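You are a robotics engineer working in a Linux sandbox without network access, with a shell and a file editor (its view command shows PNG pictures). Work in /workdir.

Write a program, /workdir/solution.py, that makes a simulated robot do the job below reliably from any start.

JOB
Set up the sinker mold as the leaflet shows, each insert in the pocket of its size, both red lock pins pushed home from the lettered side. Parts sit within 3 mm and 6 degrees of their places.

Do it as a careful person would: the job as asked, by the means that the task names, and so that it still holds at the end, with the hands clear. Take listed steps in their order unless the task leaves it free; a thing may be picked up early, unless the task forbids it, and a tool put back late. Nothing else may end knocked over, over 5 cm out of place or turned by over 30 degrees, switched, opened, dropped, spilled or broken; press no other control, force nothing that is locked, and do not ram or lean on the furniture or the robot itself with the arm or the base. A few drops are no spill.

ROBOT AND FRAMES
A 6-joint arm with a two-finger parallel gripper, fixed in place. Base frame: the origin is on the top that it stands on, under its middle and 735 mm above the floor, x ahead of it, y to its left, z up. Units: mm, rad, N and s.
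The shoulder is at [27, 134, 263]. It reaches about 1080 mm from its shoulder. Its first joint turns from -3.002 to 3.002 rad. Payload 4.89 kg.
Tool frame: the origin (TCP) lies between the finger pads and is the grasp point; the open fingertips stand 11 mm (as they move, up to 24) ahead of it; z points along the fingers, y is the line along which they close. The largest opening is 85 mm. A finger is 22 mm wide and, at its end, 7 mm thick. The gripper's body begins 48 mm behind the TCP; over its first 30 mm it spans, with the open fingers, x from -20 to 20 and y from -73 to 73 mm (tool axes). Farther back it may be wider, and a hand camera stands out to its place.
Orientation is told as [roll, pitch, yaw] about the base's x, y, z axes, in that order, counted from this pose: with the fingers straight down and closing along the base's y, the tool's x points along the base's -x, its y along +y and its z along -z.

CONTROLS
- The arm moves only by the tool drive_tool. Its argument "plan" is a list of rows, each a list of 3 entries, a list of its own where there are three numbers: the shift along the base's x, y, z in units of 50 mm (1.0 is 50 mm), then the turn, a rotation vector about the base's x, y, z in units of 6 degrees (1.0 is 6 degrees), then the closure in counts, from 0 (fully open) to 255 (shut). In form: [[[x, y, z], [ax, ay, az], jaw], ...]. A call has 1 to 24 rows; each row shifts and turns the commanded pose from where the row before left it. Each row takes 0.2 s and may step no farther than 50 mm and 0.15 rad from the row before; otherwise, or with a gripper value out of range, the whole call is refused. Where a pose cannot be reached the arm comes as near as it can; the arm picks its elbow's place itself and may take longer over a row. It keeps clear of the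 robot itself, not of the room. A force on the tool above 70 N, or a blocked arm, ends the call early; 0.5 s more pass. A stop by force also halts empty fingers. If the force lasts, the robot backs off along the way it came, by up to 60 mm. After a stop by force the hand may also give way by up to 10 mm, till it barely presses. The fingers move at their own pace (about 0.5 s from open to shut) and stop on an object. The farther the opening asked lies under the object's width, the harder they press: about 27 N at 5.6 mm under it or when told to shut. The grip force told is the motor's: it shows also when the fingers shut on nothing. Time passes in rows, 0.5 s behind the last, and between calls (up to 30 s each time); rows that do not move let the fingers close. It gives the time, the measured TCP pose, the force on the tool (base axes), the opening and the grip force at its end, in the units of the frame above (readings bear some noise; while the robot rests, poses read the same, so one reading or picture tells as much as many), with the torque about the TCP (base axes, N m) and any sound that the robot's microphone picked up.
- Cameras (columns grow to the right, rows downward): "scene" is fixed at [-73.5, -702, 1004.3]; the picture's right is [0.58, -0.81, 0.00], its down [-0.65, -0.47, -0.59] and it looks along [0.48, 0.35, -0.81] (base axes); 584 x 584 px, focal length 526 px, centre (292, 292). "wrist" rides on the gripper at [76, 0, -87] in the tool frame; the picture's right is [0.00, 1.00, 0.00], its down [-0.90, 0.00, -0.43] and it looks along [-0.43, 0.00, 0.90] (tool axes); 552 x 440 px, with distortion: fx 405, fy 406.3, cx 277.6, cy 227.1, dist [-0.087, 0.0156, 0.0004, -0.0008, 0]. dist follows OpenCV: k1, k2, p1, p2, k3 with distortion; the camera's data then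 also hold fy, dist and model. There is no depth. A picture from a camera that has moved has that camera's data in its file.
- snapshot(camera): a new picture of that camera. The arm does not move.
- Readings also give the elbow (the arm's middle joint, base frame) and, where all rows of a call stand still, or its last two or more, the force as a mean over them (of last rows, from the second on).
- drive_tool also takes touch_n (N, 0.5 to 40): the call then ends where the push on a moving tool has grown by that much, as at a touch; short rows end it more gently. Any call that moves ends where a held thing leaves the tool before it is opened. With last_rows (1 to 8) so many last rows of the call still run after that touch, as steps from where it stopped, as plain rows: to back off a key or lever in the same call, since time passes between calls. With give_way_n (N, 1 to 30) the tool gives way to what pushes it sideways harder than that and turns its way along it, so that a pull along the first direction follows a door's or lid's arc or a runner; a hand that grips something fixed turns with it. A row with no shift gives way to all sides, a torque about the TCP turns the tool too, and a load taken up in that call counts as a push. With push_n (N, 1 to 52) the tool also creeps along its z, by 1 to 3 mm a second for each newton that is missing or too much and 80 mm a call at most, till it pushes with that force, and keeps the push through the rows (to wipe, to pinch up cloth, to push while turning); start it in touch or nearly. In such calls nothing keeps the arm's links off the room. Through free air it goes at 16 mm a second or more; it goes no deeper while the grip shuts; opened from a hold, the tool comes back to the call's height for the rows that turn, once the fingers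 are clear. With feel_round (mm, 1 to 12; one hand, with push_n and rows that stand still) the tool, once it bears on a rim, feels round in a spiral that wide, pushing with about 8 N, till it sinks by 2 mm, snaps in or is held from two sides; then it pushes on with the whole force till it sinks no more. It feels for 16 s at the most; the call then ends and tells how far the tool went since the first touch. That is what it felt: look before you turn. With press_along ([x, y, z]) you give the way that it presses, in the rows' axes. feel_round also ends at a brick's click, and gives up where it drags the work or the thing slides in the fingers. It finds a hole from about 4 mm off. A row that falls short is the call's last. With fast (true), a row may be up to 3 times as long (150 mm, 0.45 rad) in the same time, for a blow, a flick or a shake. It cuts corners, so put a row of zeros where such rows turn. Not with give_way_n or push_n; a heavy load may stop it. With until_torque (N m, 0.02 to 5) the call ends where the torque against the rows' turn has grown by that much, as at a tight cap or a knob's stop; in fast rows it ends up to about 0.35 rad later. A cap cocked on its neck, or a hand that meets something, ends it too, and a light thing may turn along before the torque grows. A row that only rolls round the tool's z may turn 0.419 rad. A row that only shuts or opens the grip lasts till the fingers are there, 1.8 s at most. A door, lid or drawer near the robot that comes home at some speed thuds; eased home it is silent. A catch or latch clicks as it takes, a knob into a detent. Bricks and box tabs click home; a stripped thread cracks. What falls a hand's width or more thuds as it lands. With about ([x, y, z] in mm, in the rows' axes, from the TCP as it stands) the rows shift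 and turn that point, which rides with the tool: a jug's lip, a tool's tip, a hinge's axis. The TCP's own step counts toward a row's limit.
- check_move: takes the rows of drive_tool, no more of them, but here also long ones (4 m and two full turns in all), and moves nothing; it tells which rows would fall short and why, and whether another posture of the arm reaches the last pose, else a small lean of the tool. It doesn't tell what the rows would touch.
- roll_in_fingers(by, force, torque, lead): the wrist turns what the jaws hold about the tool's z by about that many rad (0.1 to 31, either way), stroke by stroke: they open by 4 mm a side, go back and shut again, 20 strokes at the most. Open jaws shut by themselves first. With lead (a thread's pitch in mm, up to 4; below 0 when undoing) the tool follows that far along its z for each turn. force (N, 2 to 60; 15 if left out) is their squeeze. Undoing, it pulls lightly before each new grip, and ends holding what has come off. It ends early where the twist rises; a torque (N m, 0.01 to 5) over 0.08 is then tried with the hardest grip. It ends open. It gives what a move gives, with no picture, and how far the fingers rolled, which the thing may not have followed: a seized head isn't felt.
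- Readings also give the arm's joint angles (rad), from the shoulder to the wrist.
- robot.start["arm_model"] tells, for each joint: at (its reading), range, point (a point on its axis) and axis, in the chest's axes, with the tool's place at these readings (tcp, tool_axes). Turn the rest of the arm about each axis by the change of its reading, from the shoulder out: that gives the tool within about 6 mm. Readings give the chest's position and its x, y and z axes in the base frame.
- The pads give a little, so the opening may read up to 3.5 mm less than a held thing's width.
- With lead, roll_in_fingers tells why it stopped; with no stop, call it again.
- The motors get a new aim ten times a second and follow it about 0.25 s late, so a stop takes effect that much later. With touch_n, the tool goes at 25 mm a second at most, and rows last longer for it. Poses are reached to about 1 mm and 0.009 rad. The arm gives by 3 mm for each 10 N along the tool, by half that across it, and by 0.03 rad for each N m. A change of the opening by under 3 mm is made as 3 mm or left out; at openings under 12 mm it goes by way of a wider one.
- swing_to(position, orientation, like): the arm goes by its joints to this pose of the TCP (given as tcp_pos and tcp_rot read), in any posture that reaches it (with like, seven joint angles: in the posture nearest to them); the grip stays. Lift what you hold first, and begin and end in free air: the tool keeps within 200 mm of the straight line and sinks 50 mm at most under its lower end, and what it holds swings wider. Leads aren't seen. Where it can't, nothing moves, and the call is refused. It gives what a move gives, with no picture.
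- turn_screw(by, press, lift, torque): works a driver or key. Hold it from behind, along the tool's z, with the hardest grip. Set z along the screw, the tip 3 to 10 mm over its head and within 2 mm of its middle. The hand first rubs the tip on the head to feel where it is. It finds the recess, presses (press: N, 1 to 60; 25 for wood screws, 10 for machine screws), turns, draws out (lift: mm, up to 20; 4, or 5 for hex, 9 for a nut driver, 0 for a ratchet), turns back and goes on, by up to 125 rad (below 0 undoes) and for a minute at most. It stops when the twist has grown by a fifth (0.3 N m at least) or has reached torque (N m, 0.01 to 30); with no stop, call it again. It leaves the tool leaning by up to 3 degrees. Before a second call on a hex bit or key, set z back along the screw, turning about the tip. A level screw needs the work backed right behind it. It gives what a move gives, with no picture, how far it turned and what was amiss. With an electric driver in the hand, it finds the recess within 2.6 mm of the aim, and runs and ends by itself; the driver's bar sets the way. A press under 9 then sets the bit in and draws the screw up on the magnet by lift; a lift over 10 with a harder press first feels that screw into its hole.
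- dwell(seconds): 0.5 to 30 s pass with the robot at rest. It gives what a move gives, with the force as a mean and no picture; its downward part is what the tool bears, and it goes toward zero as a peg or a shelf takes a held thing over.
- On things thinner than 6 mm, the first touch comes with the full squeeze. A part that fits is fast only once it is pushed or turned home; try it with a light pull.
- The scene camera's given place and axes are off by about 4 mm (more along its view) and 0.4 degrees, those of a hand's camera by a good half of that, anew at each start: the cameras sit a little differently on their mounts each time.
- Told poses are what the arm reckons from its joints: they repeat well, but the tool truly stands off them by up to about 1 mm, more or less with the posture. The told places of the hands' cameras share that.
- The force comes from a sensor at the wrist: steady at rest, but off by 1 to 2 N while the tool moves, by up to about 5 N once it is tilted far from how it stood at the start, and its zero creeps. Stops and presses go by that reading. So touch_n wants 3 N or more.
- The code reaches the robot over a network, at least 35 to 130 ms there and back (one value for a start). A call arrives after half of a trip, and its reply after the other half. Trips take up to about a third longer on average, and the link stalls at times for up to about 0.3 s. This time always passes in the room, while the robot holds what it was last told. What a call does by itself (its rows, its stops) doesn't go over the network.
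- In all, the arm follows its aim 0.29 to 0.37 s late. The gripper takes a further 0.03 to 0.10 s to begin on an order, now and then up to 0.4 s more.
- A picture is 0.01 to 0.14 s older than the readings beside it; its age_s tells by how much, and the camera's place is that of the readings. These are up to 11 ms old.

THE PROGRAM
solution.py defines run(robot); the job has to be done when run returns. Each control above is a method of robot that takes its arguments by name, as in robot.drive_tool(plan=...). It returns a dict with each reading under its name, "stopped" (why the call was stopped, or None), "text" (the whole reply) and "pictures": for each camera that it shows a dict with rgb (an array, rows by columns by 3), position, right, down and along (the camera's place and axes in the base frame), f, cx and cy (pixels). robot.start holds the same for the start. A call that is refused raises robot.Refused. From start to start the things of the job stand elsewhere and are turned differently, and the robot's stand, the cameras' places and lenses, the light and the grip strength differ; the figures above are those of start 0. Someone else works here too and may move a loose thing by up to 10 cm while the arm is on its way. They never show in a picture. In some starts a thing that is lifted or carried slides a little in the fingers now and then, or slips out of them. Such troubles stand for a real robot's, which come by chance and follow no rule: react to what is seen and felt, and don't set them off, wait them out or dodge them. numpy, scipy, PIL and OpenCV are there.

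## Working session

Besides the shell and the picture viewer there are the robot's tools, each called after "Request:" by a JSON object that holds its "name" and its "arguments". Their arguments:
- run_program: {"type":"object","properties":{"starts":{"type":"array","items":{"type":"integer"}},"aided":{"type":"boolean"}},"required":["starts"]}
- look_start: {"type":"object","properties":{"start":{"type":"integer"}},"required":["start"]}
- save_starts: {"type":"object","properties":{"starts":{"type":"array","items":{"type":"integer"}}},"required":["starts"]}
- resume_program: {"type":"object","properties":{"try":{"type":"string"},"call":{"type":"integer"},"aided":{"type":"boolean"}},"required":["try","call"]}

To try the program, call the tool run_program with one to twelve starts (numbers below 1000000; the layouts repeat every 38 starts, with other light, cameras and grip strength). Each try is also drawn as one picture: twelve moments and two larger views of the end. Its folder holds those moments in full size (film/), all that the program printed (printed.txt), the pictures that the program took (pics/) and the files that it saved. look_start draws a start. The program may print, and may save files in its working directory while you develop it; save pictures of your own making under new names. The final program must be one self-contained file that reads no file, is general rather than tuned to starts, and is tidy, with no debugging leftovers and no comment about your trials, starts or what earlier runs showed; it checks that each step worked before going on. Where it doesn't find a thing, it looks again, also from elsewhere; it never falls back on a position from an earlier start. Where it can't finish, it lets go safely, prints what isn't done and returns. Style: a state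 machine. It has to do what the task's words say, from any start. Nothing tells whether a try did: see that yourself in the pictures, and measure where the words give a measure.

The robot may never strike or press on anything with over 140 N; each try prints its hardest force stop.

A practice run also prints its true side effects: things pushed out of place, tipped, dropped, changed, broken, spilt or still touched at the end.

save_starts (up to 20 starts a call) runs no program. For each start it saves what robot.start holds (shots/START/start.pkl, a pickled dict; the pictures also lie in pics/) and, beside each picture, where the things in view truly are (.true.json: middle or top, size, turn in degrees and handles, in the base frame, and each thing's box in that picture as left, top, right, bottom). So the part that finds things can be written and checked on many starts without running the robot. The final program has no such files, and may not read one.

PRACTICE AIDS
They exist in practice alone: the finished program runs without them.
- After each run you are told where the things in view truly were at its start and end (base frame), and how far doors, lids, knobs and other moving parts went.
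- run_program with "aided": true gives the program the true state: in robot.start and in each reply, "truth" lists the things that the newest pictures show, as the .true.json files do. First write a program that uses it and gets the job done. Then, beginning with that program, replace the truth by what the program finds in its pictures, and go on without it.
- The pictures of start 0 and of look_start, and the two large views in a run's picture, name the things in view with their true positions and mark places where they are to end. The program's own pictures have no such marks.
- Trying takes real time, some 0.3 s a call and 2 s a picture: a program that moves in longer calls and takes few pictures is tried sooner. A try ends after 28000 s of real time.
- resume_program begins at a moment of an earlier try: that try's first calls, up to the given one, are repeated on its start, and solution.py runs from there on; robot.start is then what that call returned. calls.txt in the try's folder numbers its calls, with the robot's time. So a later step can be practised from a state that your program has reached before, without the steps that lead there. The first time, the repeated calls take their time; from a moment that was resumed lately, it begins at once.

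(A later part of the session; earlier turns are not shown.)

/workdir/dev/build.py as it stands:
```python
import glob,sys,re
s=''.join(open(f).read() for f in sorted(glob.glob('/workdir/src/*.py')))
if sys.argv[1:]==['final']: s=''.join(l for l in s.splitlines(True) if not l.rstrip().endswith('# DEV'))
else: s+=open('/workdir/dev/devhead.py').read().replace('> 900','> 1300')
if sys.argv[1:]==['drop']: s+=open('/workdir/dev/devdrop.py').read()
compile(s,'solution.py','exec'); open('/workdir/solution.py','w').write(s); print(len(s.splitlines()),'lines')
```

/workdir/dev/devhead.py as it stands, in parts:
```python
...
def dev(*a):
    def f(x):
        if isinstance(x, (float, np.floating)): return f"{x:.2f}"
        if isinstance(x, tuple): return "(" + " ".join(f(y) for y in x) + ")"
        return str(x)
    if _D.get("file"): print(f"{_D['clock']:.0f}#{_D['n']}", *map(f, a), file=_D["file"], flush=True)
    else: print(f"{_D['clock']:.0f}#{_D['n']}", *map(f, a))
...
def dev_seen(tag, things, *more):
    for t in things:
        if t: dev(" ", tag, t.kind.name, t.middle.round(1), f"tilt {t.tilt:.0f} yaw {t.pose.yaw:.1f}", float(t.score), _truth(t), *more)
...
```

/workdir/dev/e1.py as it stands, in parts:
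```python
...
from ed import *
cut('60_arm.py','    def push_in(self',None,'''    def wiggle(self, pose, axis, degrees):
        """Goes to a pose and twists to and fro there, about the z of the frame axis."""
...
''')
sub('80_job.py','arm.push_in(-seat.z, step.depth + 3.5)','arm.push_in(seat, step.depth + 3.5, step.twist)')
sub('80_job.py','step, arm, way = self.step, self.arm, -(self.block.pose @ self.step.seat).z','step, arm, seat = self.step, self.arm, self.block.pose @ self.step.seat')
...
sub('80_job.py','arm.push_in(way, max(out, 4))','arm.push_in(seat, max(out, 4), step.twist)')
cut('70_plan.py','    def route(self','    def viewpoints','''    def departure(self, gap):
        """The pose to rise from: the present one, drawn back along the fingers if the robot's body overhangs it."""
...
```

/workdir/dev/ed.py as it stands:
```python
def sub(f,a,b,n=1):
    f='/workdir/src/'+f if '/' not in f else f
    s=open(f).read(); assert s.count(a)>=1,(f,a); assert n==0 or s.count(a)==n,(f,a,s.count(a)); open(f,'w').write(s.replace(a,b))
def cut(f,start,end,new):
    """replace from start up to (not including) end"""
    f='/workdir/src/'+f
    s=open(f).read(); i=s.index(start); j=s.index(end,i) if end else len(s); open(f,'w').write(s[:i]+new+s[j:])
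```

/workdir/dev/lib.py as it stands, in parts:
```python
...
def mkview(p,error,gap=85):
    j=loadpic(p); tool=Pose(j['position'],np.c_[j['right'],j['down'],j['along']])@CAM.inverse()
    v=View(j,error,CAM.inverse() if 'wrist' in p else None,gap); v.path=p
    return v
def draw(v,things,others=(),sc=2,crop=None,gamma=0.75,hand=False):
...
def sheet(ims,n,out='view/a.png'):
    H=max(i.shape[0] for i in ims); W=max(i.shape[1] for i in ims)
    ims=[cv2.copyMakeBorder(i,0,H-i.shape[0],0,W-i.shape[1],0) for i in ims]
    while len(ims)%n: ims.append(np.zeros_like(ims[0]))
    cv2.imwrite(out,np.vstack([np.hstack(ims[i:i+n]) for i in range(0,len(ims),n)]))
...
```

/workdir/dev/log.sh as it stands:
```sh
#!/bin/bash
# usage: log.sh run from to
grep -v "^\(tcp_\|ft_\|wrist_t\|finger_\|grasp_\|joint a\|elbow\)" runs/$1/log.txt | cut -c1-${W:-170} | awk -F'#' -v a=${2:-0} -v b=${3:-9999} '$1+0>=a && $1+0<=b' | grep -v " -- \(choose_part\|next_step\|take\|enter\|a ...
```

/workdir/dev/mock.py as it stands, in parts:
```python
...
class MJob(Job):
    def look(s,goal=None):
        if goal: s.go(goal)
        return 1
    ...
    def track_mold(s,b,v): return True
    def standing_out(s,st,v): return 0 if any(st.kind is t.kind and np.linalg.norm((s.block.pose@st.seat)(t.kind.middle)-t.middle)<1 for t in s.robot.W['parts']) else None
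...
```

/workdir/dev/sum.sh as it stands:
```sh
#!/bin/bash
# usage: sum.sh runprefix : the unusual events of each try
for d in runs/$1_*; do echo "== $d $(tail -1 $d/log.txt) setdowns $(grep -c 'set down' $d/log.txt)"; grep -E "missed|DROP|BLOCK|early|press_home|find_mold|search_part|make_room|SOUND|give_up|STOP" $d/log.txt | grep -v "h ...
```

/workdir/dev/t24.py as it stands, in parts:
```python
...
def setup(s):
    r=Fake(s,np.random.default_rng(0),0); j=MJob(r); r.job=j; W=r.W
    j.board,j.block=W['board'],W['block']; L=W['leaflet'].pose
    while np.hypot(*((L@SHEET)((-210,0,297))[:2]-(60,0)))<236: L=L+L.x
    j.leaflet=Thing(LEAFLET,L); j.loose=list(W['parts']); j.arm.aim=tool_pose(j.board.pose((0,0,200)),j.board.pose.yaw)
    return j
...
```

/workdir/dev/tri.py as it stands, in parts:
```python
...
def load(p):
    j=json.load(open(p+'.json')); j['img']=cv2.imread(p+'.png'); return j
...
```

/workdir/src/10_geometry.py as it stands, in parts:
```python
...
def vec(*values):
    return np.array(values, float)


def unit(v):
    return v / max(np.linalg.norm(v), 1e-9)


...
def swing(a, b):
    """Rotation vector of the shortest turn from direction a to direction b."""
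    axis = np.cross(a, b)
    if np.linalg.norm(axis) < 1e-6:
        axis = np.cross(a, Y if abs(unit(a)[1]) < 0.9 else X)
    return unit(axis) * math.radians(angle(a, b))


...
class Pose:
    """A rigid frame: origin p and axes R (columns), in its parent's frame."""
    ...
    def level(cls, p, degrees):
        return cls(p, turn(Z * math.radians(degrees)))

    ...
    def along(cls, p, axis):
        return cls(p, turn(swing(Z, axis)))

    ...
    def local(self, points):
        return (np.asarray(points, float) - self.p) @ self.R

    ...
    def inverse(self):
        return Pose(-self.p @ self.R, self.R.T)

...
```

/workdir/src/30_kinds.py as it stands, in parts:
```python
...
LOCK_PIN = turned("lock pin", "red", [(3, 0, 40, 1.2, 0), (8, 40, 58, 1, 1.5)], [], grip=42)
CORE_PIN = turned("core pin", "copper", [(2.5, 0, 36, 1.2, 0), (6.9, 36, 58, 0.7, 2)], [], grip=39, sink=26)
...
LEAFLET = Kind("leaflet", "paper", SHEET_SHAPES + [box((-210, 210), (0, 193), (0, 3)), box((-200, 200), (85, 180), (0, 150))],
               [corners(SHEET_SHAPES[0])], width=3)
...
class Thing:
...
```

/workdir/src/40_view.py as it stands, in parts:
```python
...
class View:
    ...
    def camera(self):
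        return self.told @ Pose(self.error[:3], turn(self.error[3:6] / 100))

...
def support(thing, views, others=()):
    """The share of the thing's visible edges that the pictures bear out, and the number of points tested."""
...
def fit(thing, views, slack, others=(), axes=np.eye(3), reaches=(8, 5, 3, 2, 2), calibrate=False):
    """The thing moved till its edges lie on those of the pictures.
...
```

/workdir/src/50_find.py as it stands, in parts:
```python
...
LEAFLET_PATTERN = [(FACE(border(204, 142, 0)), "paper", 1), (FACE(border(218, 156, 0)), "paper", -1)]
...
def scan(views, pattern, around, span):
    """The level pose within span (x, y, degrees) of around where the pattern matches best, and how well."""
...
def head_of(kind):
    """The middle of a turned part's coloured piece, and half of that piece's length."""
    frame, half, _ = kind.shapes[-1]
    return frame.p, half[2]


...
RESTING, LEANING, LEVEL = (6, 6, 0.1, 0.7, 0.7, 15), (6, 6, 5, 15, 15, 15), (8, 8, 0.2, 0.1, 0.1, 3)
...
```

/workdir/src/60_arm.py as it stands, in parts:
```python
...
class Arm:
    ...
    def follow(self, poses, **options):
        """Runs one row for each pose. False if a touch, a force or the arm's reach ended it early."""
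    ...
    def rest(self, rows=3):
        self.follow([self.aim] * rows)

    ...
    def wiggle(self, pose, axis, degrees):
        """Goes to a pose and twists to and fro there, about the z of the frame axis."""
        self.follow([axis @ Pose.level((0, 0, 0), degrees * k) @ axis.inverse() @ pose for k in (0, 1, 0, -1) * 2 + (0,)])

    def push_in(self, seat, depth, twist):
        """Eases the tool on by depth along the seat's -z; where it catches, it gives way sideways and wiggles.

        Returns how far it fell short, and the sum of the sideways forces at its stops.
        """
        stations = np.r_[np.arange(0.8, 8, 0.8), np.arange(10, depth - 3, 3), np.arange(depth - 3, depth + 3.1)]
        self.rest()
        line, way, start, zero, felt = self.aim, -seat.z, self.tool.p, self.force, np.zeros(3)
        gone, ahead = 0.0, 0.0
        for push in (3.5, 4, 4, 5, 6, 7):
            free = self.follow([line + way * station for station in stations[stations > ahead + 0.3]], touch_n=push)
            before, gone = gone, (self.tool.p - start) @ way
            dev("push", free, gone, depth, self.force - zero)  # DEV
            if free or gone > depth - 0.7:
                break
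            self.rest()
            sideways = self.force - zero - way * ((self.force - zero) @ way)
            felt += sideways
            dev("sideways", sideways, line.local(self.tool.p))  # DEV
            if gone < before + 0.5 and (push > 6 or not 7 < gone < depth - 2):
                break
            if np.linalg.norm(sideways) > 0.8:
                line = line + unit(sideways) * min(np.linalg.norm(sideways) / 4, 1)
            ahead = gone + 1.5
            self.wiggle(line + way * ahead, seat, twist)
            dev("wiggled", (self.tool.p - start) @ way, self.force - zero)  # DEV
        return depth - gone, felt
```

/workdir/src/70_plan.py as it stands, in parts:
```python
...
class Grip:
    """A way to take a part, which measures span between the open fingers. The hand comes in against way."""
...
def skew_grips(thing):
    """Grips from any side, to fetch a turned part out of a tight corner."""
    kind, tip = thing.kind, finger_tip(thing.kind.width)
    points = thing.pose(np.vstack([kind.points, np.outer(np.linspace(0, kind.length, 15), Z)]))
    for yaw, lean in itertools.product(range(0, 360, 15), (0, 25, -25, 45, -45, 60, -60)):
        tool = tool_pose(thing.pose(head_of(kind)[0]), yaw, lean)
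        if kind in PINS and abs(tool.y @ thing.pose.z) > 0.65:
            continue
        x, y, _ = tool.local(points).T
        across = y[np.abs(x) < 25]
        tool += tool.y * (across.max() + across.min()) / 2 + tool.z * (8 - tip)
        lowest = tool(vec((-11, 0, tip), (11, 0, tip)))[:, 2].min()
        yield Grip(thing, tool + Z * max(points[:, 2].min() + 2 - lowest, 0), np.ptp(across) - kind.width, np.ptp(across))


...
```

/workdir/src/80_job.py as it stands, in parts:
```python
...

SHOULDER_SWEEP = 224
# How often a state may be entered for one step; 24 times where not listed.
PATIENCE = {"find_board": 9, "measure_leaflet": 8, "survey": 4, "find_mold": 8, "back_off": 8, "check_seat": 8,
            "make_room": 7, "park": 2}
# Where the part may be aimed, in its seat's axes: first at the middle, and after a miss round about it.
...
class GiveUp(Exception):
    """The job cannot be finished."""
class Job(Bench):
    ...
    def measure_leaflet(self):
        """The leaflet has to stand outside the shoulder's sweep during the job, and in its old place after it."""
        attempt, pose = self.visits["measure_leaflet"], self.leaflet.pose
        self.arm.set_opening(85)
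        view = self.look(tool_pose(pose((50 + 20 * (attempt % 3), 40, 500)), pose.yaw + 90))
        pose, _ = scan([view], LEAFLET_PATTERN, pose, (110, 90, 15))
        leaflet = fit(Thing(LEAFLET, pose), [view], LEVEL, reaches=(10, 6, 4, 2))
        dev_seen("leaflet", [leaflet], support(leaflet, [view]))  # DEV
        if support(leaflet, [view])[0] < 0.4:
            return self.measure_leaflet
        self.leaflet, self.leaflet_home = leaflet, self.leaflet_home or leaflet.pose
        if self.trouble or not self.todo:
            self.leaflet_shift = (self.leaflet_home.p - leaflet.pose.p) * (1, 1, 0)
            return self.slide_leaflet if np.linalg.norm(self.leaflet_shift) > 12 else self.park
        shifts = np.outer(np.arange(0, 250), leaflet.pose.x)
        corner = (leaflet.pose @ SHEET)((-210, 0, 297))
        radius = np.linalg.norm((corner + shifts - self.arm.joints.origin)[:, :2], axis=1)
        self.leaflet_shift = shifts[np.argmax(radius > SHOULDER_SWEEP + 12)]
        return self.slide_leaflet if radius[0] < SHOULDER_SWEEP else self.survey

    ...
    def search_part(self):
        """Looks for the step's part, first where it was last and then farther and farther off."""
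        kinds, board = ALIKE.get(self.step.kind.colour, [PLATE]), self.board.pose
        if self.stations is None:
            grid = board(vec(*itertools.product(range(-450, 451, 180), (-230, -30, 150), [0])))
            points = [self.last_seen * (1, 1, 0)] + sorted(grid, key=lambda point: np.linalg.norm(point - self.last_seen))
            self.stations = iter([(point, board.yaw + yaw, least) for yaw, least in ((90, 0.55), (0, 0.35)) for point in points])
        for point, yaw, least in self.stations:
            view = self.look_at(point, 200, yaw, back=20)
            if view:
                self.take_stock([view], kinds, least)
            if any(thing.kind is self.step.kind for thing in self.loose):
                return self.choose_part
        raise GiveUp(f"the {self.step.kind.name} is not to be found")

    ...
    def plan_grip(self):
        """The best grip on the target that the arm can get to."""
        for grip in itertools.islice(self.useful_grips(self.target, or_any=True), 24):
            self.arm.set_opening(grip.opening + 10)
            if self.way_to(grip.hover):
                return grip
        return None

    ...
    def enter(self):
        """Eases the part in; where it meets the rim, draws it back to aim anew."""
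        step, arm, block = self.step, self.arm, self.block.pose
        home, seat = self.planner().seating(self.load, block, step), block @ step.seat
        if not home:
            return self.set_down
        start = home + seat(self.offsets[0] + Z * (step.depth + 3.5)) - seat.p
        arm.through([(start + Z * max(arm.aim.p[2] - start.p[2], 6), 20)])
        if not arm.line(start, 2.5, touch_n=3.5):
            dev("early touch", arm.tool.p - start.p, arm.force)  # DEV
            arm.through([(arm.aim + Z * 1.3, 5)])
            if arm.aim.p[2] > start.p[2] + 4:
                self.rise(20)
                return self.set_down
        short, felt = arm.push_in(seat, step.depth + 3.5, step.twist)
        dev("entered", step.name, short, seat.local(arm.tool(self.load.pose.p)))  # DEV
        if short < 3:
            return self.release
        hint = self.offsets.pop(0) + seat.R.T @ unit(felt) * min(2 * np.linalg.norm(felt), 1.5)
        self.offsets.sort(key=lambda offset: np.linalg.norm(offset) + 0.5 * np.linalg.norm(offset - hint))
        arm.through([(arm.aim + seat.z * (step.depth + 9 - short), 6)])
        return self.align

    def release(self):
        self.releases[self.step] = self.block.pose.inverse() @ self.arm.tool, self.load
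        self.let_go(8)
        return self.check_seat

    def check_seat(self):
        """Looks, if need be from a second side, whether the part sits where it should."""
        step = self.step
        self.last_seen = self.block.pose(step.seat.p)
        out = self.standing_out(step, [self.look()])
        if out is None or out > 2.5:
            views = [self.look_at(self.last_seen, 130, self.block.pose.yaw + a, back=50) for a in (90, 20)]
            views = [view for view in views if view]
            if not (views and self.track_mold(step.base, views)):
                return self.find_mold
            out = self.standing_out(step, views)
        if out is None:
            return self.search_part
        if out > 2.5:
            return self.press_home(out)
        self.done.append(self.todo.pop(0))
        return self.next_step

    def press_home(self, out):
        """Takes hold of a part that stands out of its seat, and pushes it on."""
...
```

View /workdir/runs/023_start80/film.png

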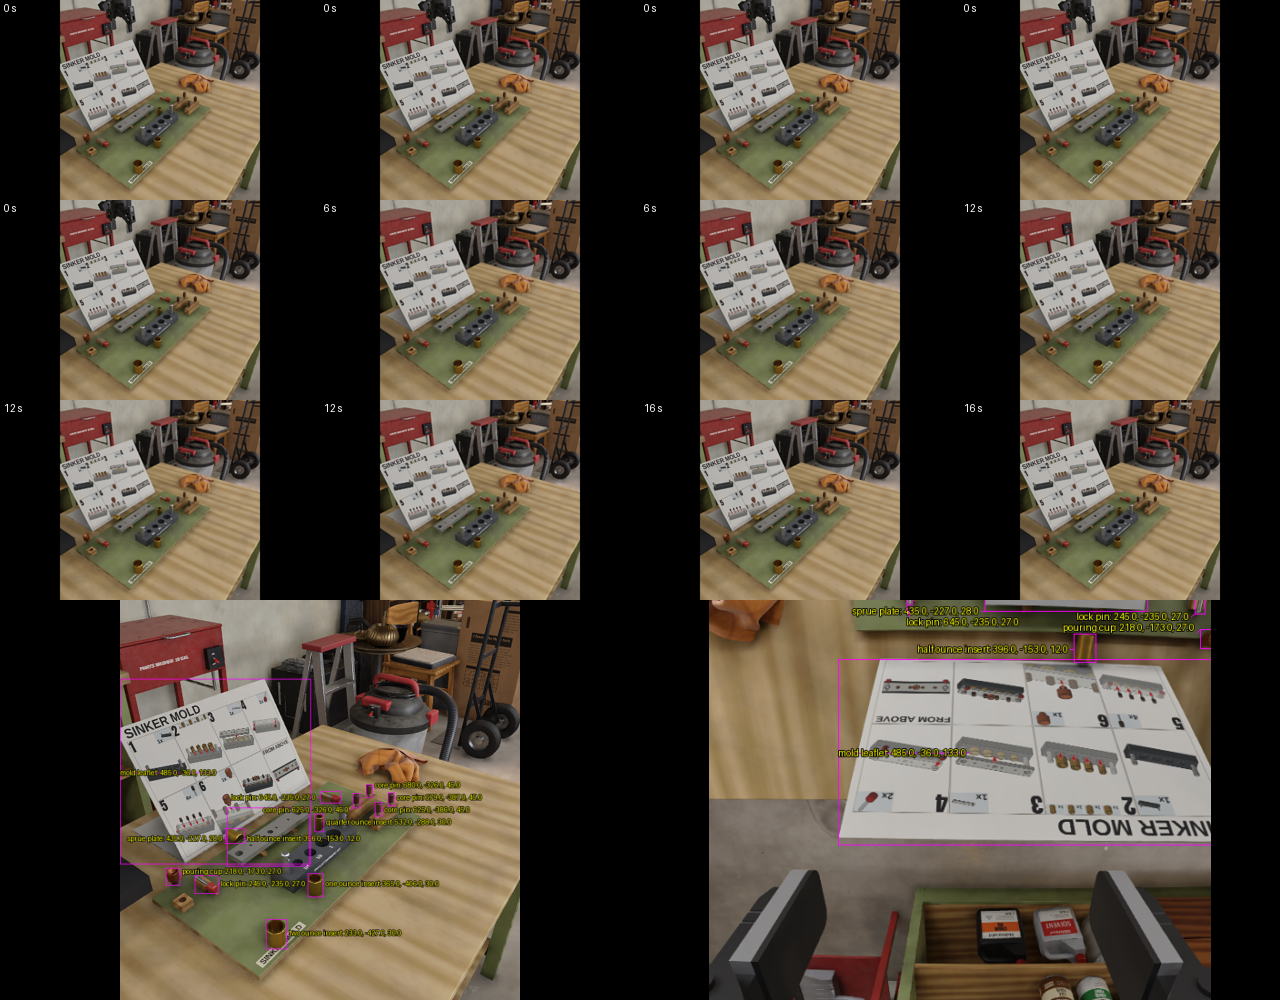

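```bash
cd /workdir; echo leaflet support; grep -h " leaflet leaflet" runs/019*/log.txt runs/02*/log.txt | sed 's/.*(\([0-9.]*\) .*/\1/' | sort -n | awk '{printf "%s ",$1}' | cut -c1-300; echo; echo block support; grep -h "  block mold block.*(" runs/019*/log.txt runs/02*/log.txt | sed 's/.*(\([0-9.]*\) .*/\1/' | sort -n | awk '{printf "%s ",$1}'; echo; echo board;  grep -h "  board board.*(" runs/019*/log.txt runs/02*/log.txt | sed 's/.*(\([0-9.]*\) .*/\1/' | sort -n | awk '{printf "%s ",$1}'; echo; for k in "mold mold block" "mold sprue plate" ; do echo $k; grep -h " $k" runs/019*/log.txt runs/02*/log.txt | awk '{print $5}' | sort -n | head -25 | awk '{printf "%s ",$1}'; echo; done; echo seated; grep -h "seated?" runs/019*/log.txt runs/02*/log.txt | sed 's/.*seated? \(.*\) \([01]\.[0-9]*\) \([0-9]*\) \[.*/\2 \3 \1/' | sort -n | head -40 | tr '\n' ';'
```

```text
leaflet support
0.27 0.29 0.30 0.31 0.32 0.32 0.33 0.37 0.46 0.61 0.63 0.66 0.72 0.72 0.74 0.75 0.75 0.79 0.85 0.87 0.87 0.87 0.88 0.89 0.89 0.91 0.91 0.92 0.92 0.92 0.93 0.93 0.93 0.94 0.94 0.94 0.94 0.95 0.95 0.95 0.95 0.95 0.95 0.95 0.95 0.95 0.95 0.96 0.96 0.96 0.96 0.96 0.96 0.96 0.96 0.96 0.96 0.97 0.97 0.97 

block support
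0.56 0.83 0.86 0.87 0.87 0.88 0.88 0.88 0.88 0.89 0.89 0.89 0.89 0.89 0.90 0.90 0.90 0.90 0.91 0.91 0.91 0.91 0.91 0.91 0.91 0.91 0.91 0.91 0.91 0.91 0.92 0.92 0.92 0.92 0.92 0.93 0.93 0.93 0.93 0.93 0.93 0.93 0.94 
board
0.51 0.54 0.57 0.58 0.58 0.58 0.59 0.59 0.59 0.59 0.60 0.60 0.60 0.60 0.60 0.60 0.60 0.61 0.62 0.62 0.63 0.63 0.64 0.64 0.65 0.65 0.65 0.65 0.65 0.65 0.66 0.66 0.69 0.73 0.73 0.73 0.73 0.74 0.74 0.74 0.76 0.77 
mold mold block
0.52 0.55 0.57 0.59 0.62 0.63 0.64 0.64 0.64 0.65 0.65 0.65 0.65 0.66 0.67 0.67 0.67 0.67 0.68 0.68 0.68 0.68 0.69 0.69 0.69 
mold sprue plate
0.75 0.76 0.76 0.76 0.77 0.77 0.77 0.77 0.77 0.78 0.78 0.78 0.78 0.78 0.78 0.78 0.78 0.78 0.79 0.79 0.79 0.79 0.79 0.79 0.79 
seated
0.37 113 lock pin 2;0.39 220 lock pin 2;0.57 124 lock pin 2;0.59 113 lock pin 2;0.59 124 lock pin 2;0.60 115 lock pin 1;0.60 121 lock pin 2;0.60 123 lock pin 2;0.60 124 lock pin 2;0.61 114 lock pin 2;0.61 123 lock pin 2;0.61 123 lock pin 2;0.61 123 lock pin 2;0.61 123 lock pin 2;0.61 125 lock pin 2;0.62 122 lock pin 2;0.62 123 lock pin 2;0.62 123 lock pin 2;0.62 123 lock pin 2;0.62 123 lock pin 2;0.62 57 1/4 oz insert;0.63 115 lock pin 1;0.63 122 lock pin 2;0.63 122 lock pin 2;0.63 278 pouring cup;0.64 112 lock pin 1;0.64 112 lock pin 1;0.64 114 lock pin 1;0.64 123 lock pin 2;0.64 123 lock pin 2;0.64 123 lock pin 2;0.64 123 lock pin 2;0.64 278 pouring cup;0.65 112 lock pin 1;0.65 113 lock pin 1;0.65 113 lock pin 1;0.65 115 lock pin 1;0.65 116 lock pin 1;0.65 123 lock pin 2;0.65 123 lock pin 2;
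```

Request:
{"name": "run_program", "arguments": {"starts": [80], "aided": true}}

```text
start 80: the program ran to its end; ended at 16 s after 18 calls; force stops 0; side effects: none; picture: runs/024_start80/film.png
truly, at the start (base frame, mm): quarter ounce insert middle [532.0, -288.0, 30.0], turned -15.0 degrees; half ounce insert middle [396.0, -153.0, 12.0], turned 177.0 degrees; one ounce insert middle [365.0, -406.0, 30.0], turned 99.0 degrees; two ounce insert middle [233.0, -427.0, 30.0], turned -119.0 degrees; sprue plate middle [435.0, -227.0, 28.0], turned 0.0 degrees; lock pin middle [245.0, -235.0, 27.0], turned 0.0 degrees; lock pin middle [645.0, -235.0, 27.0], turned 0.0 degrees; core pin middle [625.0, -386.0, 45.0], turned 0.0 degrees; core pin middle [679.0, -387.0, 45.0], turned 0.0 degrees; core pin middle [625.0, -326.0, 45.0], turned 0.0 degrees; core pin middle [680.0, -326.0, 45.0], turned 0.0 degrees; pouring cup middle [218.0, -173.0, 27.0], turned -25.0 degrees; mold leaflet middle [485.0, -36.0, 133.0], turned 0.0 degrees; mold parts board middle [445.0, -312.0, 21.0], turned 0.0 degrees; mold block middle [445.0, -347.0, 50.0], turned 0.0 degrees
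truly, at the end (base frame, mm): quarter ounce insert middle [532.0, -288.0, 30.0], turned -15.0 degrees; half ounce insert middle [396.0, -153.0, 12.0], turned 177.0 degrees; one ounce insert middle [365.0, -406.0, 30.0], turned 99.0 degrees; two ounce insert middle [233.0, -427.0, 30.0], turned -119.0 degrees; sprue plate middle [435.0, -227.0, 28.0], turned 0.0 degrees; lock pin middle [245.0, -235.0, 27.0], turned 0.0 degrees; lock pin middle [645.0, -235.0, 27.0], turned 0.0 degrees; core pin middle [625.0, -386.0, 45.0], turned 0.0 degrees; core pin middle [679.0, -387.0, 45.0], turned 0.0 degrees; core pin middle [625.0, -326.0, 45.0], turned 0.0 degrees; core pin middle [680.0, -326.0, 45.0], turned 0.0 degrees; pouring cup middle [218.0, -173.0, 27.0], turned -25.0 degrees; mold leaflet middle [485.0, -36.0, 133.0], turned 0.0 degrees
Not done (no headway in measure_leaflet): 1/4 oz insert, 1/2 oz insert, 1 oz insert, 2 oz insert, sprue plate, lock pin 1, lock pin 2, core pin 1, core pin 2, core pin 3, core pin 4, pouring cup.
```

```bash
cd /workdir; ls runs/024_start80/pics | head -8; grep -H "  block mold block.*(0.5" runs/*/log.txt | cut -c1-200; grep -H " mold mold block 0.5" runs/019*/log.txt runs/02*/log.txt | cut -c1-120; grep -H "seated? lock pin . 0.3" runs/019*/log.txt runs/02*/log.txt | cut -c1-120; cat > dev/t31.py <<'E'
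import sys; sys.path.insert(0,'dev')
from lib import *
P=sorted(glob.glob('runs/024_start80/pics/*wrist.png'))[1:4]
for p in P:
    v=mkview(p,np.zeros(7)); pose,sc=scan([v],LEAFLET_PATTERN,Pose((485,-132,0)),(110,90,15))
    a=fit(Thing(LEAFLET,pose),[v],LEVEL,reaches=(10,6,4,2)); b=fit(a,[v],(8,8,4,0.5,0.5,3),reaches=(6,4,2))
    print(p,round(sc,2),a.pose.p,support(a,[v]),b.pose.p,np.degrees(swing(Z,b.pose.z)),support(b,[v]))
sheet([draw(v,[a],sc=1.5),draw(v,[b],sc=1.5)],2)
E
python dev/t31.py
```

```text
000_scene.json
000_scene.png
000_wrist.json
000_wrist.png
001_scene.json
001_scene.png
003_wrist.json
003_wrist.png
runs/019_start56/log.txt:48#27   block mold block [ 339.6 -346.8   27.1] tilt 0 yaw -0.0 1.00 T[ -5.4   0.2 -22.9] t0 (0.56 1809) [-0.14  0.26  2.86  0.3   0.22  0.12  0.01]
runs/019_start56/log.txt:450#252 mold mold block 0.55 157 [0.11 1.97 0.14] -0.35
runs/019_start66/log.txt:262#139 mold mold block 0.59 154 [0.05 0.95 0.19] -0.29
runs/020_start47/log.txt:224#120 mold mold block 0.57 161 [0.19 0.78 0.16] -0.35
runs/020_start48/log.txt:300#160 mold mold block 0.52 158 [-0.34  0.05  0.11] -0.36
runs/023_start111/log.txt:581#308 seated? lock pin 2 0.39 220 [ 0.31 -0.55 -0.09] 4.58
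runs/023_start111/log.txt:581#309 seated? lock pin 2 0.37 113 [ 0.35 -0.51 -0.1 ] 4.64
runs/024_start80/pics/003_wrist.png 0.75 [ 484.85 -132.88    0.11] (np.float64(0.33643647938061266), 230) [ 485.27 -134.89    4.58] [-0.28  0.03  0.  ] (np.float64(0.9869926342447303), 229)
runs/024_start80/pics/006_wrist.png 0.73 [ 484.99 -132.7     0.1 ] (np.float64(0.3736776821628106), 218) [ 485.53 -134.72    4.56] [-0.3   0.04  0.  ] (np.float64(0.9885361095258687), 218)
runs/024_start80/pics/008_wrist.png 0.78 [ 484.86 -132.99    0.12] (np.float64(0.3212476345325711), 243) [ 485.15 -134.99    4.53] [-0.26  0.03  0.  ] (np.float64(0.9844129184419678), 241)
```

```bash
cd /workdir; cat > dev/e2.py <<'E'
import sys; sys.path.insert(0,'dev')
from ed import *
cut('80_job.py','        leaflet = fit(Thing(LEAFLET, pose), [view], LEVEL','        if self.trouble or not self.todo:','''        seen = fit(Thing(LEAFLET, pose), [view], (8, 8, 4, 0.3, 0.3, 3), reaches=(10, 6, 4, 2))
        dev_seen("leaflet", [seen], support(seen, [view]))  # DEV
        if support(seen, [view])[0] < 0.4:
            return self.measure_leaflet
        leaflet = Thing(LEAFLET, Pose.level(seen.pose.p - view.camera.z * seen.pose.p[2] / view.camera.z[2], seen.pose.yaw))
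        self.leaflet, self.leaflet_home = leaflet, self.leaflet_home or leaflet.pose
''')
sub('70_plan.py','for yaw, lean in itertools.product(range(0, 360, 15), (0, 25, -25, 45, -45, 60, -60)):','for yaw, lean, aside in itertools.product(range(0, 360, 15), (0, 25, -25, 45, -45, 60, -60), (0, 7, -7)):')
sub('70_plan.py','tool += tool.y * (across.max() + across.min()) / 2 + tool.z * (8 - tip)','tool += tool.R @ (aside, (across.max() + across.min()) / 2, 8 - abs(aside) / 2 - tip)')
sub('70_plan.py','''        yield Grip(thing, tool + Z * max(points[:, 2].min() + 2 - lowest, 0), np.ptp(across) - kind.width, np.ptp(across))''',
'''        tool += Z * max(points[:, 2].min() + 2 - lowest, 0)
        yield Grip(thing, tool, np.ptp(across) - kind.width + 2 * abs(aside), np.ptp(across))''')
sub('80_job.py','raise GiveUp(f"the {self.step.kind.name} is not to be found")','raise GiveUp(f"no {self.step.kind.name} is to be found that can be gripped")')
E
python dev/e2.py; cat dev/t26.py; cat > dev/t32.py <<'E'
import sys; sys.path.insert(0,'dev')
from t24 import *
j=setup(6); steps=j.todo; j.done=steps[:-2]; j.todo=steps[-2:]; B=j.block.pose
for name,pose in [('head down at the end',Pose.along(vec(562.2,-367.2,70),-Z)),('head down at the side',Pose.along(B((0,-37.5,58)),-Z)),
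   ('lying at side',Pose.along(B((-30,-37.5,6.9)),X)),('lying at far side',Pose.along(B((-30,37.5,6.9)),X)),('lying at end',Pose.along(B((115.5,-30,6.9)),Y)),('lying 4 off side',Pose.along(B((-30,-41,6.9)),X)),('head to side',Pose.along(B((0,-89,6.9)),Y))]:
    t=Thing(CORE_PIN,pose); j.loose=[t]; j.target=t; t0=time.process_time(); g=j.plan_grip()
    print(name,g and (g.tool.z,g.tool.x,g.load.pose.local(g.tool.local(g.tool(Z*14))),round(g.opening),g.tool.local(t.pose(head_of(CORE_PIN)[0]))),round(time.process_time()-t0,1))
E
OMP_NUM_THREADS=1 python dev/t32.py; N=14 W=90 dev/sum.sh 023 | grep -v "search_part\|DROPPED" | head -50
```

```text
"""coverage map: t26.py layout kindindex mode x0 x1 y0 y1 step"""
import sys; sys.path.insert(0,'dev')
from t24 import *
import lib; lib.dev=lambda *a:None
s,kn,mode=int(sys.argv[1]),sys.argv[2],sys.argv[3]; x0,x1,y0,y1,st=map(int,sys.argv[4:9])
k=dict(q=INSERTS[0],t=INSERTS[3],cup=CUP,core=CORE_PIN,lock=LOCK_PIN)[kn]
j=setup(s); steps=leaflet_steps(); i=[a.kind for a in steps].index(k)+(k in PINS); j.done,j.todo=steps[:i],steps[i:]
j.loose=[t for t in j.loose if t.kind is PLATE and i<5]; base=list(j.loose); rng=np.random.default_rng(0)
S=Solids(j.shapes()[1:]+[box((-105,151),(-206,126),(0,100))]); slab=Solids(j.board.shapes[:1]); tot=collections.Counter()
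for y in range(y1,y0-1,-st):
    row=''
    for x in range(x0,x1+1,st):
        c=vec(x,y,0); z=slab.height(c); ax=Z if mode=='up' else heading(rng.uniform(0,360))
        pose=Pose(c+Z*z) if mode=='up' else Pose.along(c+Z*(z+k.width/2)-ax*head_of(k)[0][2],ax); P=pose(k.points)
        if S.distance(P).min()<0 or slab.distance(P).min()<-.5: row+=' '; continue
        p=Thing(k,pose); j.loose=base+[p]; j.target=p; g=j.plan_grip()
        ch='#' if not g else 'k' if abs(g.span-g.load.width)>1 else 't' if j.planner(p).grip_cost(copy.copy(g),1) is None else 's' if g.way is not Z else '.'
        row+=ch; tot[ch]+=1
    print(f'{y:5d} {row}',flush=True)
print(kn,mode,dict(tot))
head down at the end (array([-0.71,  0.  , -0.71]), array([-0.71,  0.  ,  0.71]), array([-8.97,  0.  , 41.02]), 30, array([ 2.11, -0.  , 24.57])) 3.0
head down at the side (array([ 0.  ,  0.87, -0.5 ]), array([0.  , 0.5 , 0.87]), array([-8.42, -0.  , 41.38]), 30, array([-0.65, -0.  , 24.1 ])) 1.6
lying at side (array([ 0.,  0., -1.]), array([0., 1., 0.]), array([-0.18, -7.  , 29.  ]), 74, array([ 7.  , 18.  , 14.18])) 0.4
lying at far side (array([ 0.,  0., -1.]), array([ 0., -1.,  0.]), array([ 0.18, -7.  , 29.  ]), 74, array([  7.  , -18.  ,  14.18])) 0.5
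lying at end (array([ 0.,  0., -1.]), array([-1.,  0.,  0.]), array([-0.18, -7.  , 29.  ]), 74, array([ 7.  , 18.  , 14.18])) 0.4
lying 4 off side (array([ 0.,  0., -1.]), array([0., 1., 0.]), array([-0.18, -7.  , 29.  ]), 74, array([ 7.  , 18.  , 14.18])) 0.5
head to side (array([ 0.  ,  0.71, -0.71]), array([0.  , 0.71, 0.71]), array([10.08,  0.  , 41.02]), 30, array([-2.9 ,  0.  , 25.35])) 0.4
== runs/023_start110 558#293 end; cpu 47.61 setdowns 2
== runs/023_start111 640#339 end; cpu 46.97 setdowns 2
377#192 early touch [-0.12 -0.24  0.96] [-0.5 -0.5  0.7]
== runs/023_start112 614#303 end; cpu 45.18 setdowns 2
== runs/023_start113 750#413 end; cpu 64.75 setdowns 2
190#91 entered 2 oz insert 16.30 [-0.31 -0.01 16.48]
212#105 entered 2 oz insert 16.60 [ 0.58 -0.91 16.39]
549#292 entered core pin 4 34.70 [ 0.46  1.22 34.2 ]
616#333 entered pouring cup 11.10 [-0.27 -0.03 11.33]
632#344 entered pouring cup 11.80 [-0.16 -0.95 11.51]
668#367 entered pouring cup 3.40 [-0.69 -0.18  3.34]
== runs/023_start76 682#332 end; cpu 85.45 setdowns 4
254#137 SOUND ['heard: thud']
== runs/023_start77 562#291 end; cpu 66.90 setdowns 2
285#157 SOUND ['heard: thud']
413#227 SOUND ['heard: thud']
== runs/023_start80 16#18 end; cpu 1.47 setdowns 0
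14#17 -- give_up
== runs/023_start82 949#423 end; cpu 101.00 setdowns 3
396#196 SOUND ['heard: thud']
560#279 -- make_room
603#301 -- make_room
642#318 -- make_room
```

```bash
cd /workdir; W=125 dev/log.sh 023_start113 600 750 | grep -v "mold mold\|sideways\|stock" | awk '!(/mold sprue/ && p ~ /mold sprue/){print} {p=$0}' | head -48; echo; W=125 dev/log.sh 023_start111 575 640 | head -30
```

```text
603#325   load 0.70 0.70 [-1.79  0.06 -1.76] [-0.   -6.95 -0.  ] T[ 1.7 -0.3  1.4] t1
603#325 mold sprue plate 0.90 185 [ 0.17 -0.5   0.03] -0.15
610#329 push False 2.40 13.50 [ 0.07 -0.6   0.93]
613#331 wiggled 2.40 [-0.63 -0.9   3.63]
614#332 push False 2.40 13.50 [-0.63 -0.8   1.33]
616#333 entered pouring cup 11.10 [-0.27 -0.03 11.33]
619#336   load 0.76 0.76 [ 0.16  0.02 -0.41] [ 0.02 -0.25  0.  ] T[1.7 0.3 2.2] t7
619#336 mold sprue plate 0.92 188 [-0.29 -0.08  0.03] 0.02
626#340 push False 1.50 13.50 [-0.28  0.38  0.79]
629#342 wiggled 1.60 [-1.18  0.18  3.59]
630#343 push False 1.70 13.50 [-0.78  0.08  0.99]
632#344 entered pouring cup 11.80 [-0.16 -0.95 11.51]
635#347   load 0.76 0.76 [ 0.1   0.   -0.16] [ 0.02 -0.06  0.  ] T[1.7 0.7 2.2] t7
635#347 mold sprue plate 0.93 186 [ 0.35  0.22 -0.06] 0.03
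642#351 push False 3.10 13.50 [-0.46 -0.46 -0.72]
646#353 wiggled 4.00 [-3.36 -0.36 -0.42]
647#354 push False 7.70 13.50 [-0.46 -0.56 -0.82]
651#356 wiggled 9.30 [-3.76 -0.16 -1.52]
652#357 push False 9.60 13.50 [-0.66 -0.06  0.58]
656#359 wiggled 9.70 [-1.46 -1.86  3.18]
657#360 push False 9.80 13.50 [ 0.44 -0.06  0.68]
661#362 wiggled 9.90 [-0.96 -0.36  3.18]
662#363 push False 10.00 13.50 [-0.16 -0.36  0.68]
666#365 wiggled 10.00 [-1.46 -1.36  3.08]
667#366 push False 10.10 13.50 [-0.76  0.24  0.68]
668#367 entered pouring cup 3.40 [-0.69 -0.18  3.34]
672#370   load 0.78 0.78 [-0.51 -0.03 -0.56] [-0.01 -2.34 -0.  ] T[ 2.1 -0.2  3.4] t5
672#370 mold sprue plate 0.94 186 [ 0.21 -0.27  0.1 ] 0.03
672#370 -- set_down
677#373 set down [-0.05  0.13  4.13]
680#375 target pouring cup
680#375 grip [ 319.7  -422.2    48.06] [ 0. -0. -1.] [ 1. -0.  0.] 38.20 [-0.   -0.   36.92]
682#377   recognise pouring cup [ 321.6 -422.    26.1] tilt 0 yaw -179.9 0.85 T[ 0.6 -0.  -0.9] t0 (0.85 139)
687#380 held 22.10 [-0.04 -0.11  0.34] [-0.14  0.6   0.07] [0. 0. 1.]
690#382   load 0.70 0.70 [-0.74  0.01 -0.68] [ 0.    0.36 -0.  ] T[ 1.1 -0.2 -0.6] t0
690#382 mold sprue plate 0.90 186 [ 0.44  0.09 -0.04] 0.01
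697#386 push False 3.60 13.50 [-0.34 -1.07  1.2 ]
700#388 wiggled 4.60 [-3.24  1.23  0.6 ]
702#389 push False 10.10 13.50 [-2.24  0.13 -0.3 ]
706#391 wiggled 11.30 [-0.64  0.23  0.3 ]
708#392 push False 12.90 13.50 [-0.34 -0.57  1.  ]
708#392 entered pouring cup 0.60 [-0.77 -0.18  0.22]
708#392 -- release
710#395 seated? pouring cup 0.87 128 [ 0.03  0.01 -0.46] 0.44
710#395 -- check_mold
720#400 mold sprue plate 0.87 712 [-0.23 -0.3  -0.15] 0.08
720#400 seated? sprue plate 0.74 737 [-0.04 -0.64 -0.66] 19.63
720#400 seated? lock pin 1 0.72 206 [ 0.2  -0.08  0.72] 3.72

581#308 mold sprue plate 0.87 720 [-0.16 -0.01 -0.16] 0.01
581#308 mold sprue plate 0.87 719 [-0.15  0.01 -0.18] 0.01
581#308 seated? sprue plate 0.87 721 [-0.02  0.05 -0.08] 0.37
581#308 seated? lock pin 1 0.73 213 [0.34 0.2  0.58] 2.22
581#308 seated? lock pin 2 0.39 220 [ 0.31 -0.55 -0.09] 4.58
581#309 seated? lock pin 2 0.37 113 [ 0.35 -0.51 -0.1 ] 4.64
587#313 mold sprue plate 0.91 605 [-0.1   0.22 -0.29] 0.01
587#313 mold mold block 0.65 502 [-0.17 -0.71 -0.33] 0.03
587#313 seated? lock pin 2 0.73 232 [ 0.5  -0.75  4.84] 4.83
600#318 push False 5.10 4.84 [-1.74 -0.34 -0.24]
602#321 seated? lock pin 2 0.61 125 [ 0.01 -0.33 -0.06] 1.03
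602#321 -- check_mold
611#326 mold sprue plate 0.85 717 [0.09 0.71 0.07] 0.04
611#326 mold sprue plate 0.85 715 [0.09 0.72 0.08] 0.05
611#326 seated? sprue plate 0.85 715 [0.04 0.01 0.  ] 0.28
611#326 seated? lock pin 1 0.73 219 [0.38 0.14 0.64] 2.25
611#326 seated? core pin 1 1.00 136 [ 0.06 -0.17 -0.19] 0.48
611#326 seated? core pin 2 0.97 136 [-0.33 -0.12 -0.26] 0.51
611#326 seated? core pin 3 0.84 136 [-0.42  0.14 -0.32] 0.35
611#326 seated? core pin 4 0.97 136 [ 0.17  0.22 -0.07] 0.78
611#326 seated? pouring cup 0.77 278 [0.31 0.25 0.16] 0.25
611#326 seated? lock pin 2 0.75 207 [0.3  0.01 0.54] 2.97
611#326 -- measure_leaflet
618#328   leaflet leaflet [ 515.7 -123.7  131.9] tilt 0 yaw 3.7 1.00 T[  5.7 -94.7  -1.1] t0 (0.97 230)
618#328 -- slide_leaflet
629#333 leaflet load [-0.5  0.1 -2.3] 2.90
634#336 -- measure_leaflet
639#338   leaflet leaflet [ 488.8 -126.9  131.9] tilt 0 yaw 3.4 1.00 T[  5.8 -94.9  -1.1] t0 (0.98 219)
639#338 -- park
640#339 end; cpu 46.97
```

```bash
cd /workdir; W=125 dev/log.sh 023_start111 300 470 | grep -v "sideways\|stock\|recognise\|-- inspect" | awk '!(/mold sprue/ && p ~ /mold sprue/){print} {p=$0}' | head -56; grep -h "seated? lock pin" runs/019*/log.txt runs/02*/log.txt | sed 's/.*\[\(.*\)\].*/\1/' | awk '{printf "%.0f\n",$3}' | sort -n | uniq -c
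```

```text
309#157 held 58.00 [-0.55  0.36  0.26] [-0.55  0.12  0.01] [0. 0. 1.]
309#157 -- set_down
315#160 set down [0.24 0.08 0.05]
317#162 target lock pin
332#168 grip [ 328.55 -398.83   38.65] [ 0.    0.71 -0.71] [0.   0.71 0.71] 32 [31.11 -0.   57.77]
346#174 held 15.90 [-0.15  0.36 -0.1 ] [-0.72 -1.26  0.87] [0. 0. 1.]
349#176   load 0.65 0.65 [ 1.3   0.   -0.35] [ 0.    2.27 -0.  ] T[ 0.1 -0.4  0.1] t85
349#176 mold sprue plate 0.92 274 [ 0.65 -0.23  0.46] -0.11
349#176 mold mold block 0.85 173 [ 0.32 -0.61  0.45] -0.05
359#180 push False 30.90 29.50 [ 1.26 -0.39 -0.85]
359#180 entered lock pin 1 -1.40 [ 0.16  0.44 -1.36]
359#180 -- release
361#183 seated? lock pin 1 0.71 115 [-0.04  0.39  0.  ] 0.63
361#183 target lock pin
361#183 grip [ 694.57 -267.16   39.63] [ 0.    0.34 -0.94] [0.   0.94 0.34] 32 [53.4   0.   33.87]
370#188 held 15.90 [-0.53  0.36  0.55] [-0.66 -0.99  0.98] [0. 0. 1.]
373#190   load 0.64 0.64 [ 3.29  0.   -5.73] [ 0.    7.29 -0.  ] T[-0.1 -0.8  0.6] t3
373#190 mold sprue plate 0.94 249 [-0.14  0.78  0.19] -0.13
373#190 mold mold block 0.69 160 [-0.55  0.85  0.18] -0.38
377#192 early touch [-0.12 -0.24  0.96] [-0.5 -0.5  0.7]
382#195 push False 18.60 29.50 [ 0.25  0.09 -0.29]
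386#197 wiggled 20.50 [ 0.15 -0.21 -2.69]
388#198 push False 24.40 29.50 [ 0.25 -0.41 -0.19]
392#200 wiggled 25.40 [ 2.05 -4.11 -4.19]
393#201 push False 26.60 29.50 [ 0.55 -0.11  0.01]
397#203 wiggled 27.30 [ 2.65 -2.91 -3.89]
399#204 push False 30.10 29.50 [ 0.65  1.79 -0.59]
399#204 entered lock pin 2 -0.60 [-1.33  0.05 -0.4 ]
399#204 -- release
401#207 seated? lock pin 2 0.57 124 [ 0.08 -0.18 -0.2 ] 0.31
401#207 target core pin
401#207 grip [ 675.02 -326.04   78.15] [-0.   -0.01 -1.  ] [-0.26  0.97 -0.01] 29.80 [-0.    0.   63.18]
410#212 held 13.60 [ 0.1   0.36 -0.15] [-1.13 -0.87  0.58] [0. 0. 1.]
414#214   load 0.87 0.87 [-0.68 -0.   -0.36] [-0.   -0.67  0.  ] T[ 0.   0.3 -0.6] t1
414#214 mold sprue plate 0.92 176 [0.47 3.02 0.03] 1.72
425#218 push False 40.70 39.50 [-0.61 -0.31  1.2 ]
425#218 entered core pin 1 -1.20 [ 0.22 -0.61 -0.89]
425#218 -- release
427#221 seated? core pin 1 0.99 68 [ 0.02 -0.5   0.41] 0.48
427#221 target core pin
427#221 grip [ 674.66 -386.1    78.05] [-0.01 -0.   -1.  ] [-0.97 -0.26  0.01] 29.80 [ 0.    0.   63.18]
436#226 held 13.90 [0.18 0.36 0.65] [-0.6  -0.9   1.62] [0. 0. 1.]
439#228   load 0.85 0.85 [ 0.38  0.   -0.25] [ 0.    0.59 -0.  ] T[-0.2 -0.6 -1. ] t1
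439#228 mold sprue plate 0.87 234 [ 0.1  -0.17  0.05] 0.16
451#233 push False 41.20 39.50 [ 0.21 -0.36 -0.12]
451#233 entered core pin 2 -1.70 [-0.15 -0.15 -1.39]
451#233 -- release
453#236 seated? core pin 2 0.97 68 [-0.09 -0.23 -0.81] 0.39
453#236 target core pin
453#236 grip [ 730.37 -326.13   78.02] [-0.   -0.01 -1.  ] [-0.97 -0.26  0.  ] 29.80 [ 0.    0.   63.18]
462#241 held 13.90 [-0.05  0.36  0.17] [-0.4  -0.47  0.34] [0. 0. 1.]
465#243   load 0.91 0.91 [ 0.9   0.   -0.14] [ 0.    0.76 -0.  ] T[ 0.4 -0.7 -1.1] t1
465#243 mold sprue plate 0.89 213 [-0.08  0.04 -0.08] -0.02
      8 -1
     43 -0
     52 0
     61 1
      2 2
      2 3
      1 4
      1 5
```

```bash
cd /workdir; grep -H "seated? " runs/019*/log.txt runs/02*/log.txt | awk -F'[][]' '{split($2,a," "); if (a[3]>1.6) print}' | cut -c6-110 | head -20
cat > dev/e3.py <<'E'
import sys; sys.path.insert(0,'dev')
from ed import *
cut('60_arm.py','    def push_in(self',None,'''    def push_in(self, seat, depth, twist):
        """Eases the tool on by depth along the seat's -z; where it catches, it gives way sideways and wiggles.

        A level push stays light, lest the mold slide. Returns how far the tool fell short, and the sum of the
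        sideways forces at its stops.
        """
        stations = np.r_[np.arange(0.8, 8, 0.8), np.arange(10, depth - 3, 3), np.arange(depth - 3, depth + 3.1)]
        pushes, press = ((3.5, 6, 7, 8, 9, 10), 1.5) if seat.z[2] > 0.5 else ((3.2, 3.2, 3.2, 3.2), 1.0)
        self.rest()
        line, way, start, zero, felt = self.aim, -seat.z, self.tool.p, self.force, np.zeros(3)
        gone, stop = 0.0, 0.0
        for push in pushes:
            free = self.follow([line + way * station for station in stations[stations > gone + 0.3]], touch_n=push)
            before, stop = stop, (self.tool.p - start) @ way
            dev("push", free, stop, depth, self.force - zero)  # DEV
            if free or stop > depth - 0.7:
                break
            self.rest()
            sideways = self.force - zero - way * ((self.force - zero) @ way)
            felt += sideways
            dev("sideways", sideways, line.local(self.tool.p))  # DEV
            if stop < before + 0.5 and (push > 7 or not 7 < stop < depth - 2):
                break
            if np.linalg.norm(sideways) > 0.8:
                line = line + unit(sideways) * min(np.linalg.norm(sideways) / 4, 1)
            self.wiggle(line + way * (stop + press), seat, twist)
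            gone = (self.tool.p - start) @ way
            dev("wiggled", gone, self.force - zero)  # DEV
            self.follow([line + way * gone] * 2)
        return depth - (self.tool.p - start) @ way, felt
''')
sub('80_job.py','''        if short < 3:
            return self.release
''','''        if short < (14 if step.kind is LOCK_PIN else 3):
            self.releases[step] = block.inverse() @ (arm.tool - seat.z * short), self.load
            return self.release
''')
sub('80_job.py','''        """Eases the part in; where it meets the rim, draws it back to aim anew."""''','''        """Eases the part in; where it meets the rim, draws it back to aim anew.

        A lock pin that binds well inside its post is let go, to be taken straighter and pressed home.
        """''')
sub('80_job.py','''        self.releases[self.step] = self.block.pose.inverse() @ self.arm.tool, self.load
''','')
sub('80_job.py','''        step = self.step
        self.last_seen = self.block.pose(step.seat.p)
        out = self.standing_out(step, [self.look()])
        if out is None or out > 2.5:
''','''        step, views = self.step, [self.look()]
        self.last_seen = self.block.pose(step.seat.p)
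        mold_in_place = step.kind is not LOCK_PIN or self.track_mold(step.base, views)
        out = self.standing_out(step, views) if mold_in_place else None
        if out is None or out > 1.5:
''')
sub('80_job.py','''        if out > 2.5:
            return self.press_home(out)''','''        if out > SEATED:
            return self.press_home(out)''')
sub('80_job.py','if out is None or out > 2.5:','if out is None or out > SEATED:')
sub('80_job.py','SHOULDER_SWEEP = 224\n','SHOULDER_SWEEP = 224\n# How far a part may seem to stand out of its seat.\nSEATED = 2.2\n')
E
python dev/e3.py; python dev/build.py; OMP_NUM_THREADS=1 python dev/mock.py 1 0.02 25 6 4
```

```text
022_start102/log.txt:95#46 seated? 1/4 oz insert 0.62 57 [-0.03 -0.06  2.93] 2.40
022_start93/log.txt:412#216 seated? lock pin 2 0.71 220 [0.6  0.   3.31] 4.16
022_start93/log.txt:412#217 seated? lock pin 2 0.70 111 [ 0.26 -0.29  3.58] 3.97
022_start93/log.txt:418#221 seated? lock pin 2 0.70 232 [ 0.55 -0.68  2.68] 4.06
023_start110/log.txt:528#280 seated? lock pin 2 0.73 220 [0.05 0.36 1.68] 3.47
023_start111/log.txt:587#313 seated? lock pin 2 0.73 232 [ 0.5  -0.75  4.84] 4.83
1728 linesTraceback (most recent call last):
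  File "/workdir/dev/mock.py", line 82, in <module>
    for s in L or range(38): one(s,int(sys.argv[1]),float(sys.argv[2]),'v' in sys.argv)
                             ~~~^^^^^^^^^^^^^^^^^^^^^^^^^^^^^^^^^^^^^^^^^^^^^^^^^^^^^^^
  File "/workdir/dev/mock.py", line 76, in one
    j=MJob(r); r.job=j; t0=time.process_time(); j.run()
                                                ~~~~~^^
  File "solution", line 1309, in run
  File "solution", line 1352, in measure_leaflet
AttributeError: 'int' object has no attribute 'camera'
```

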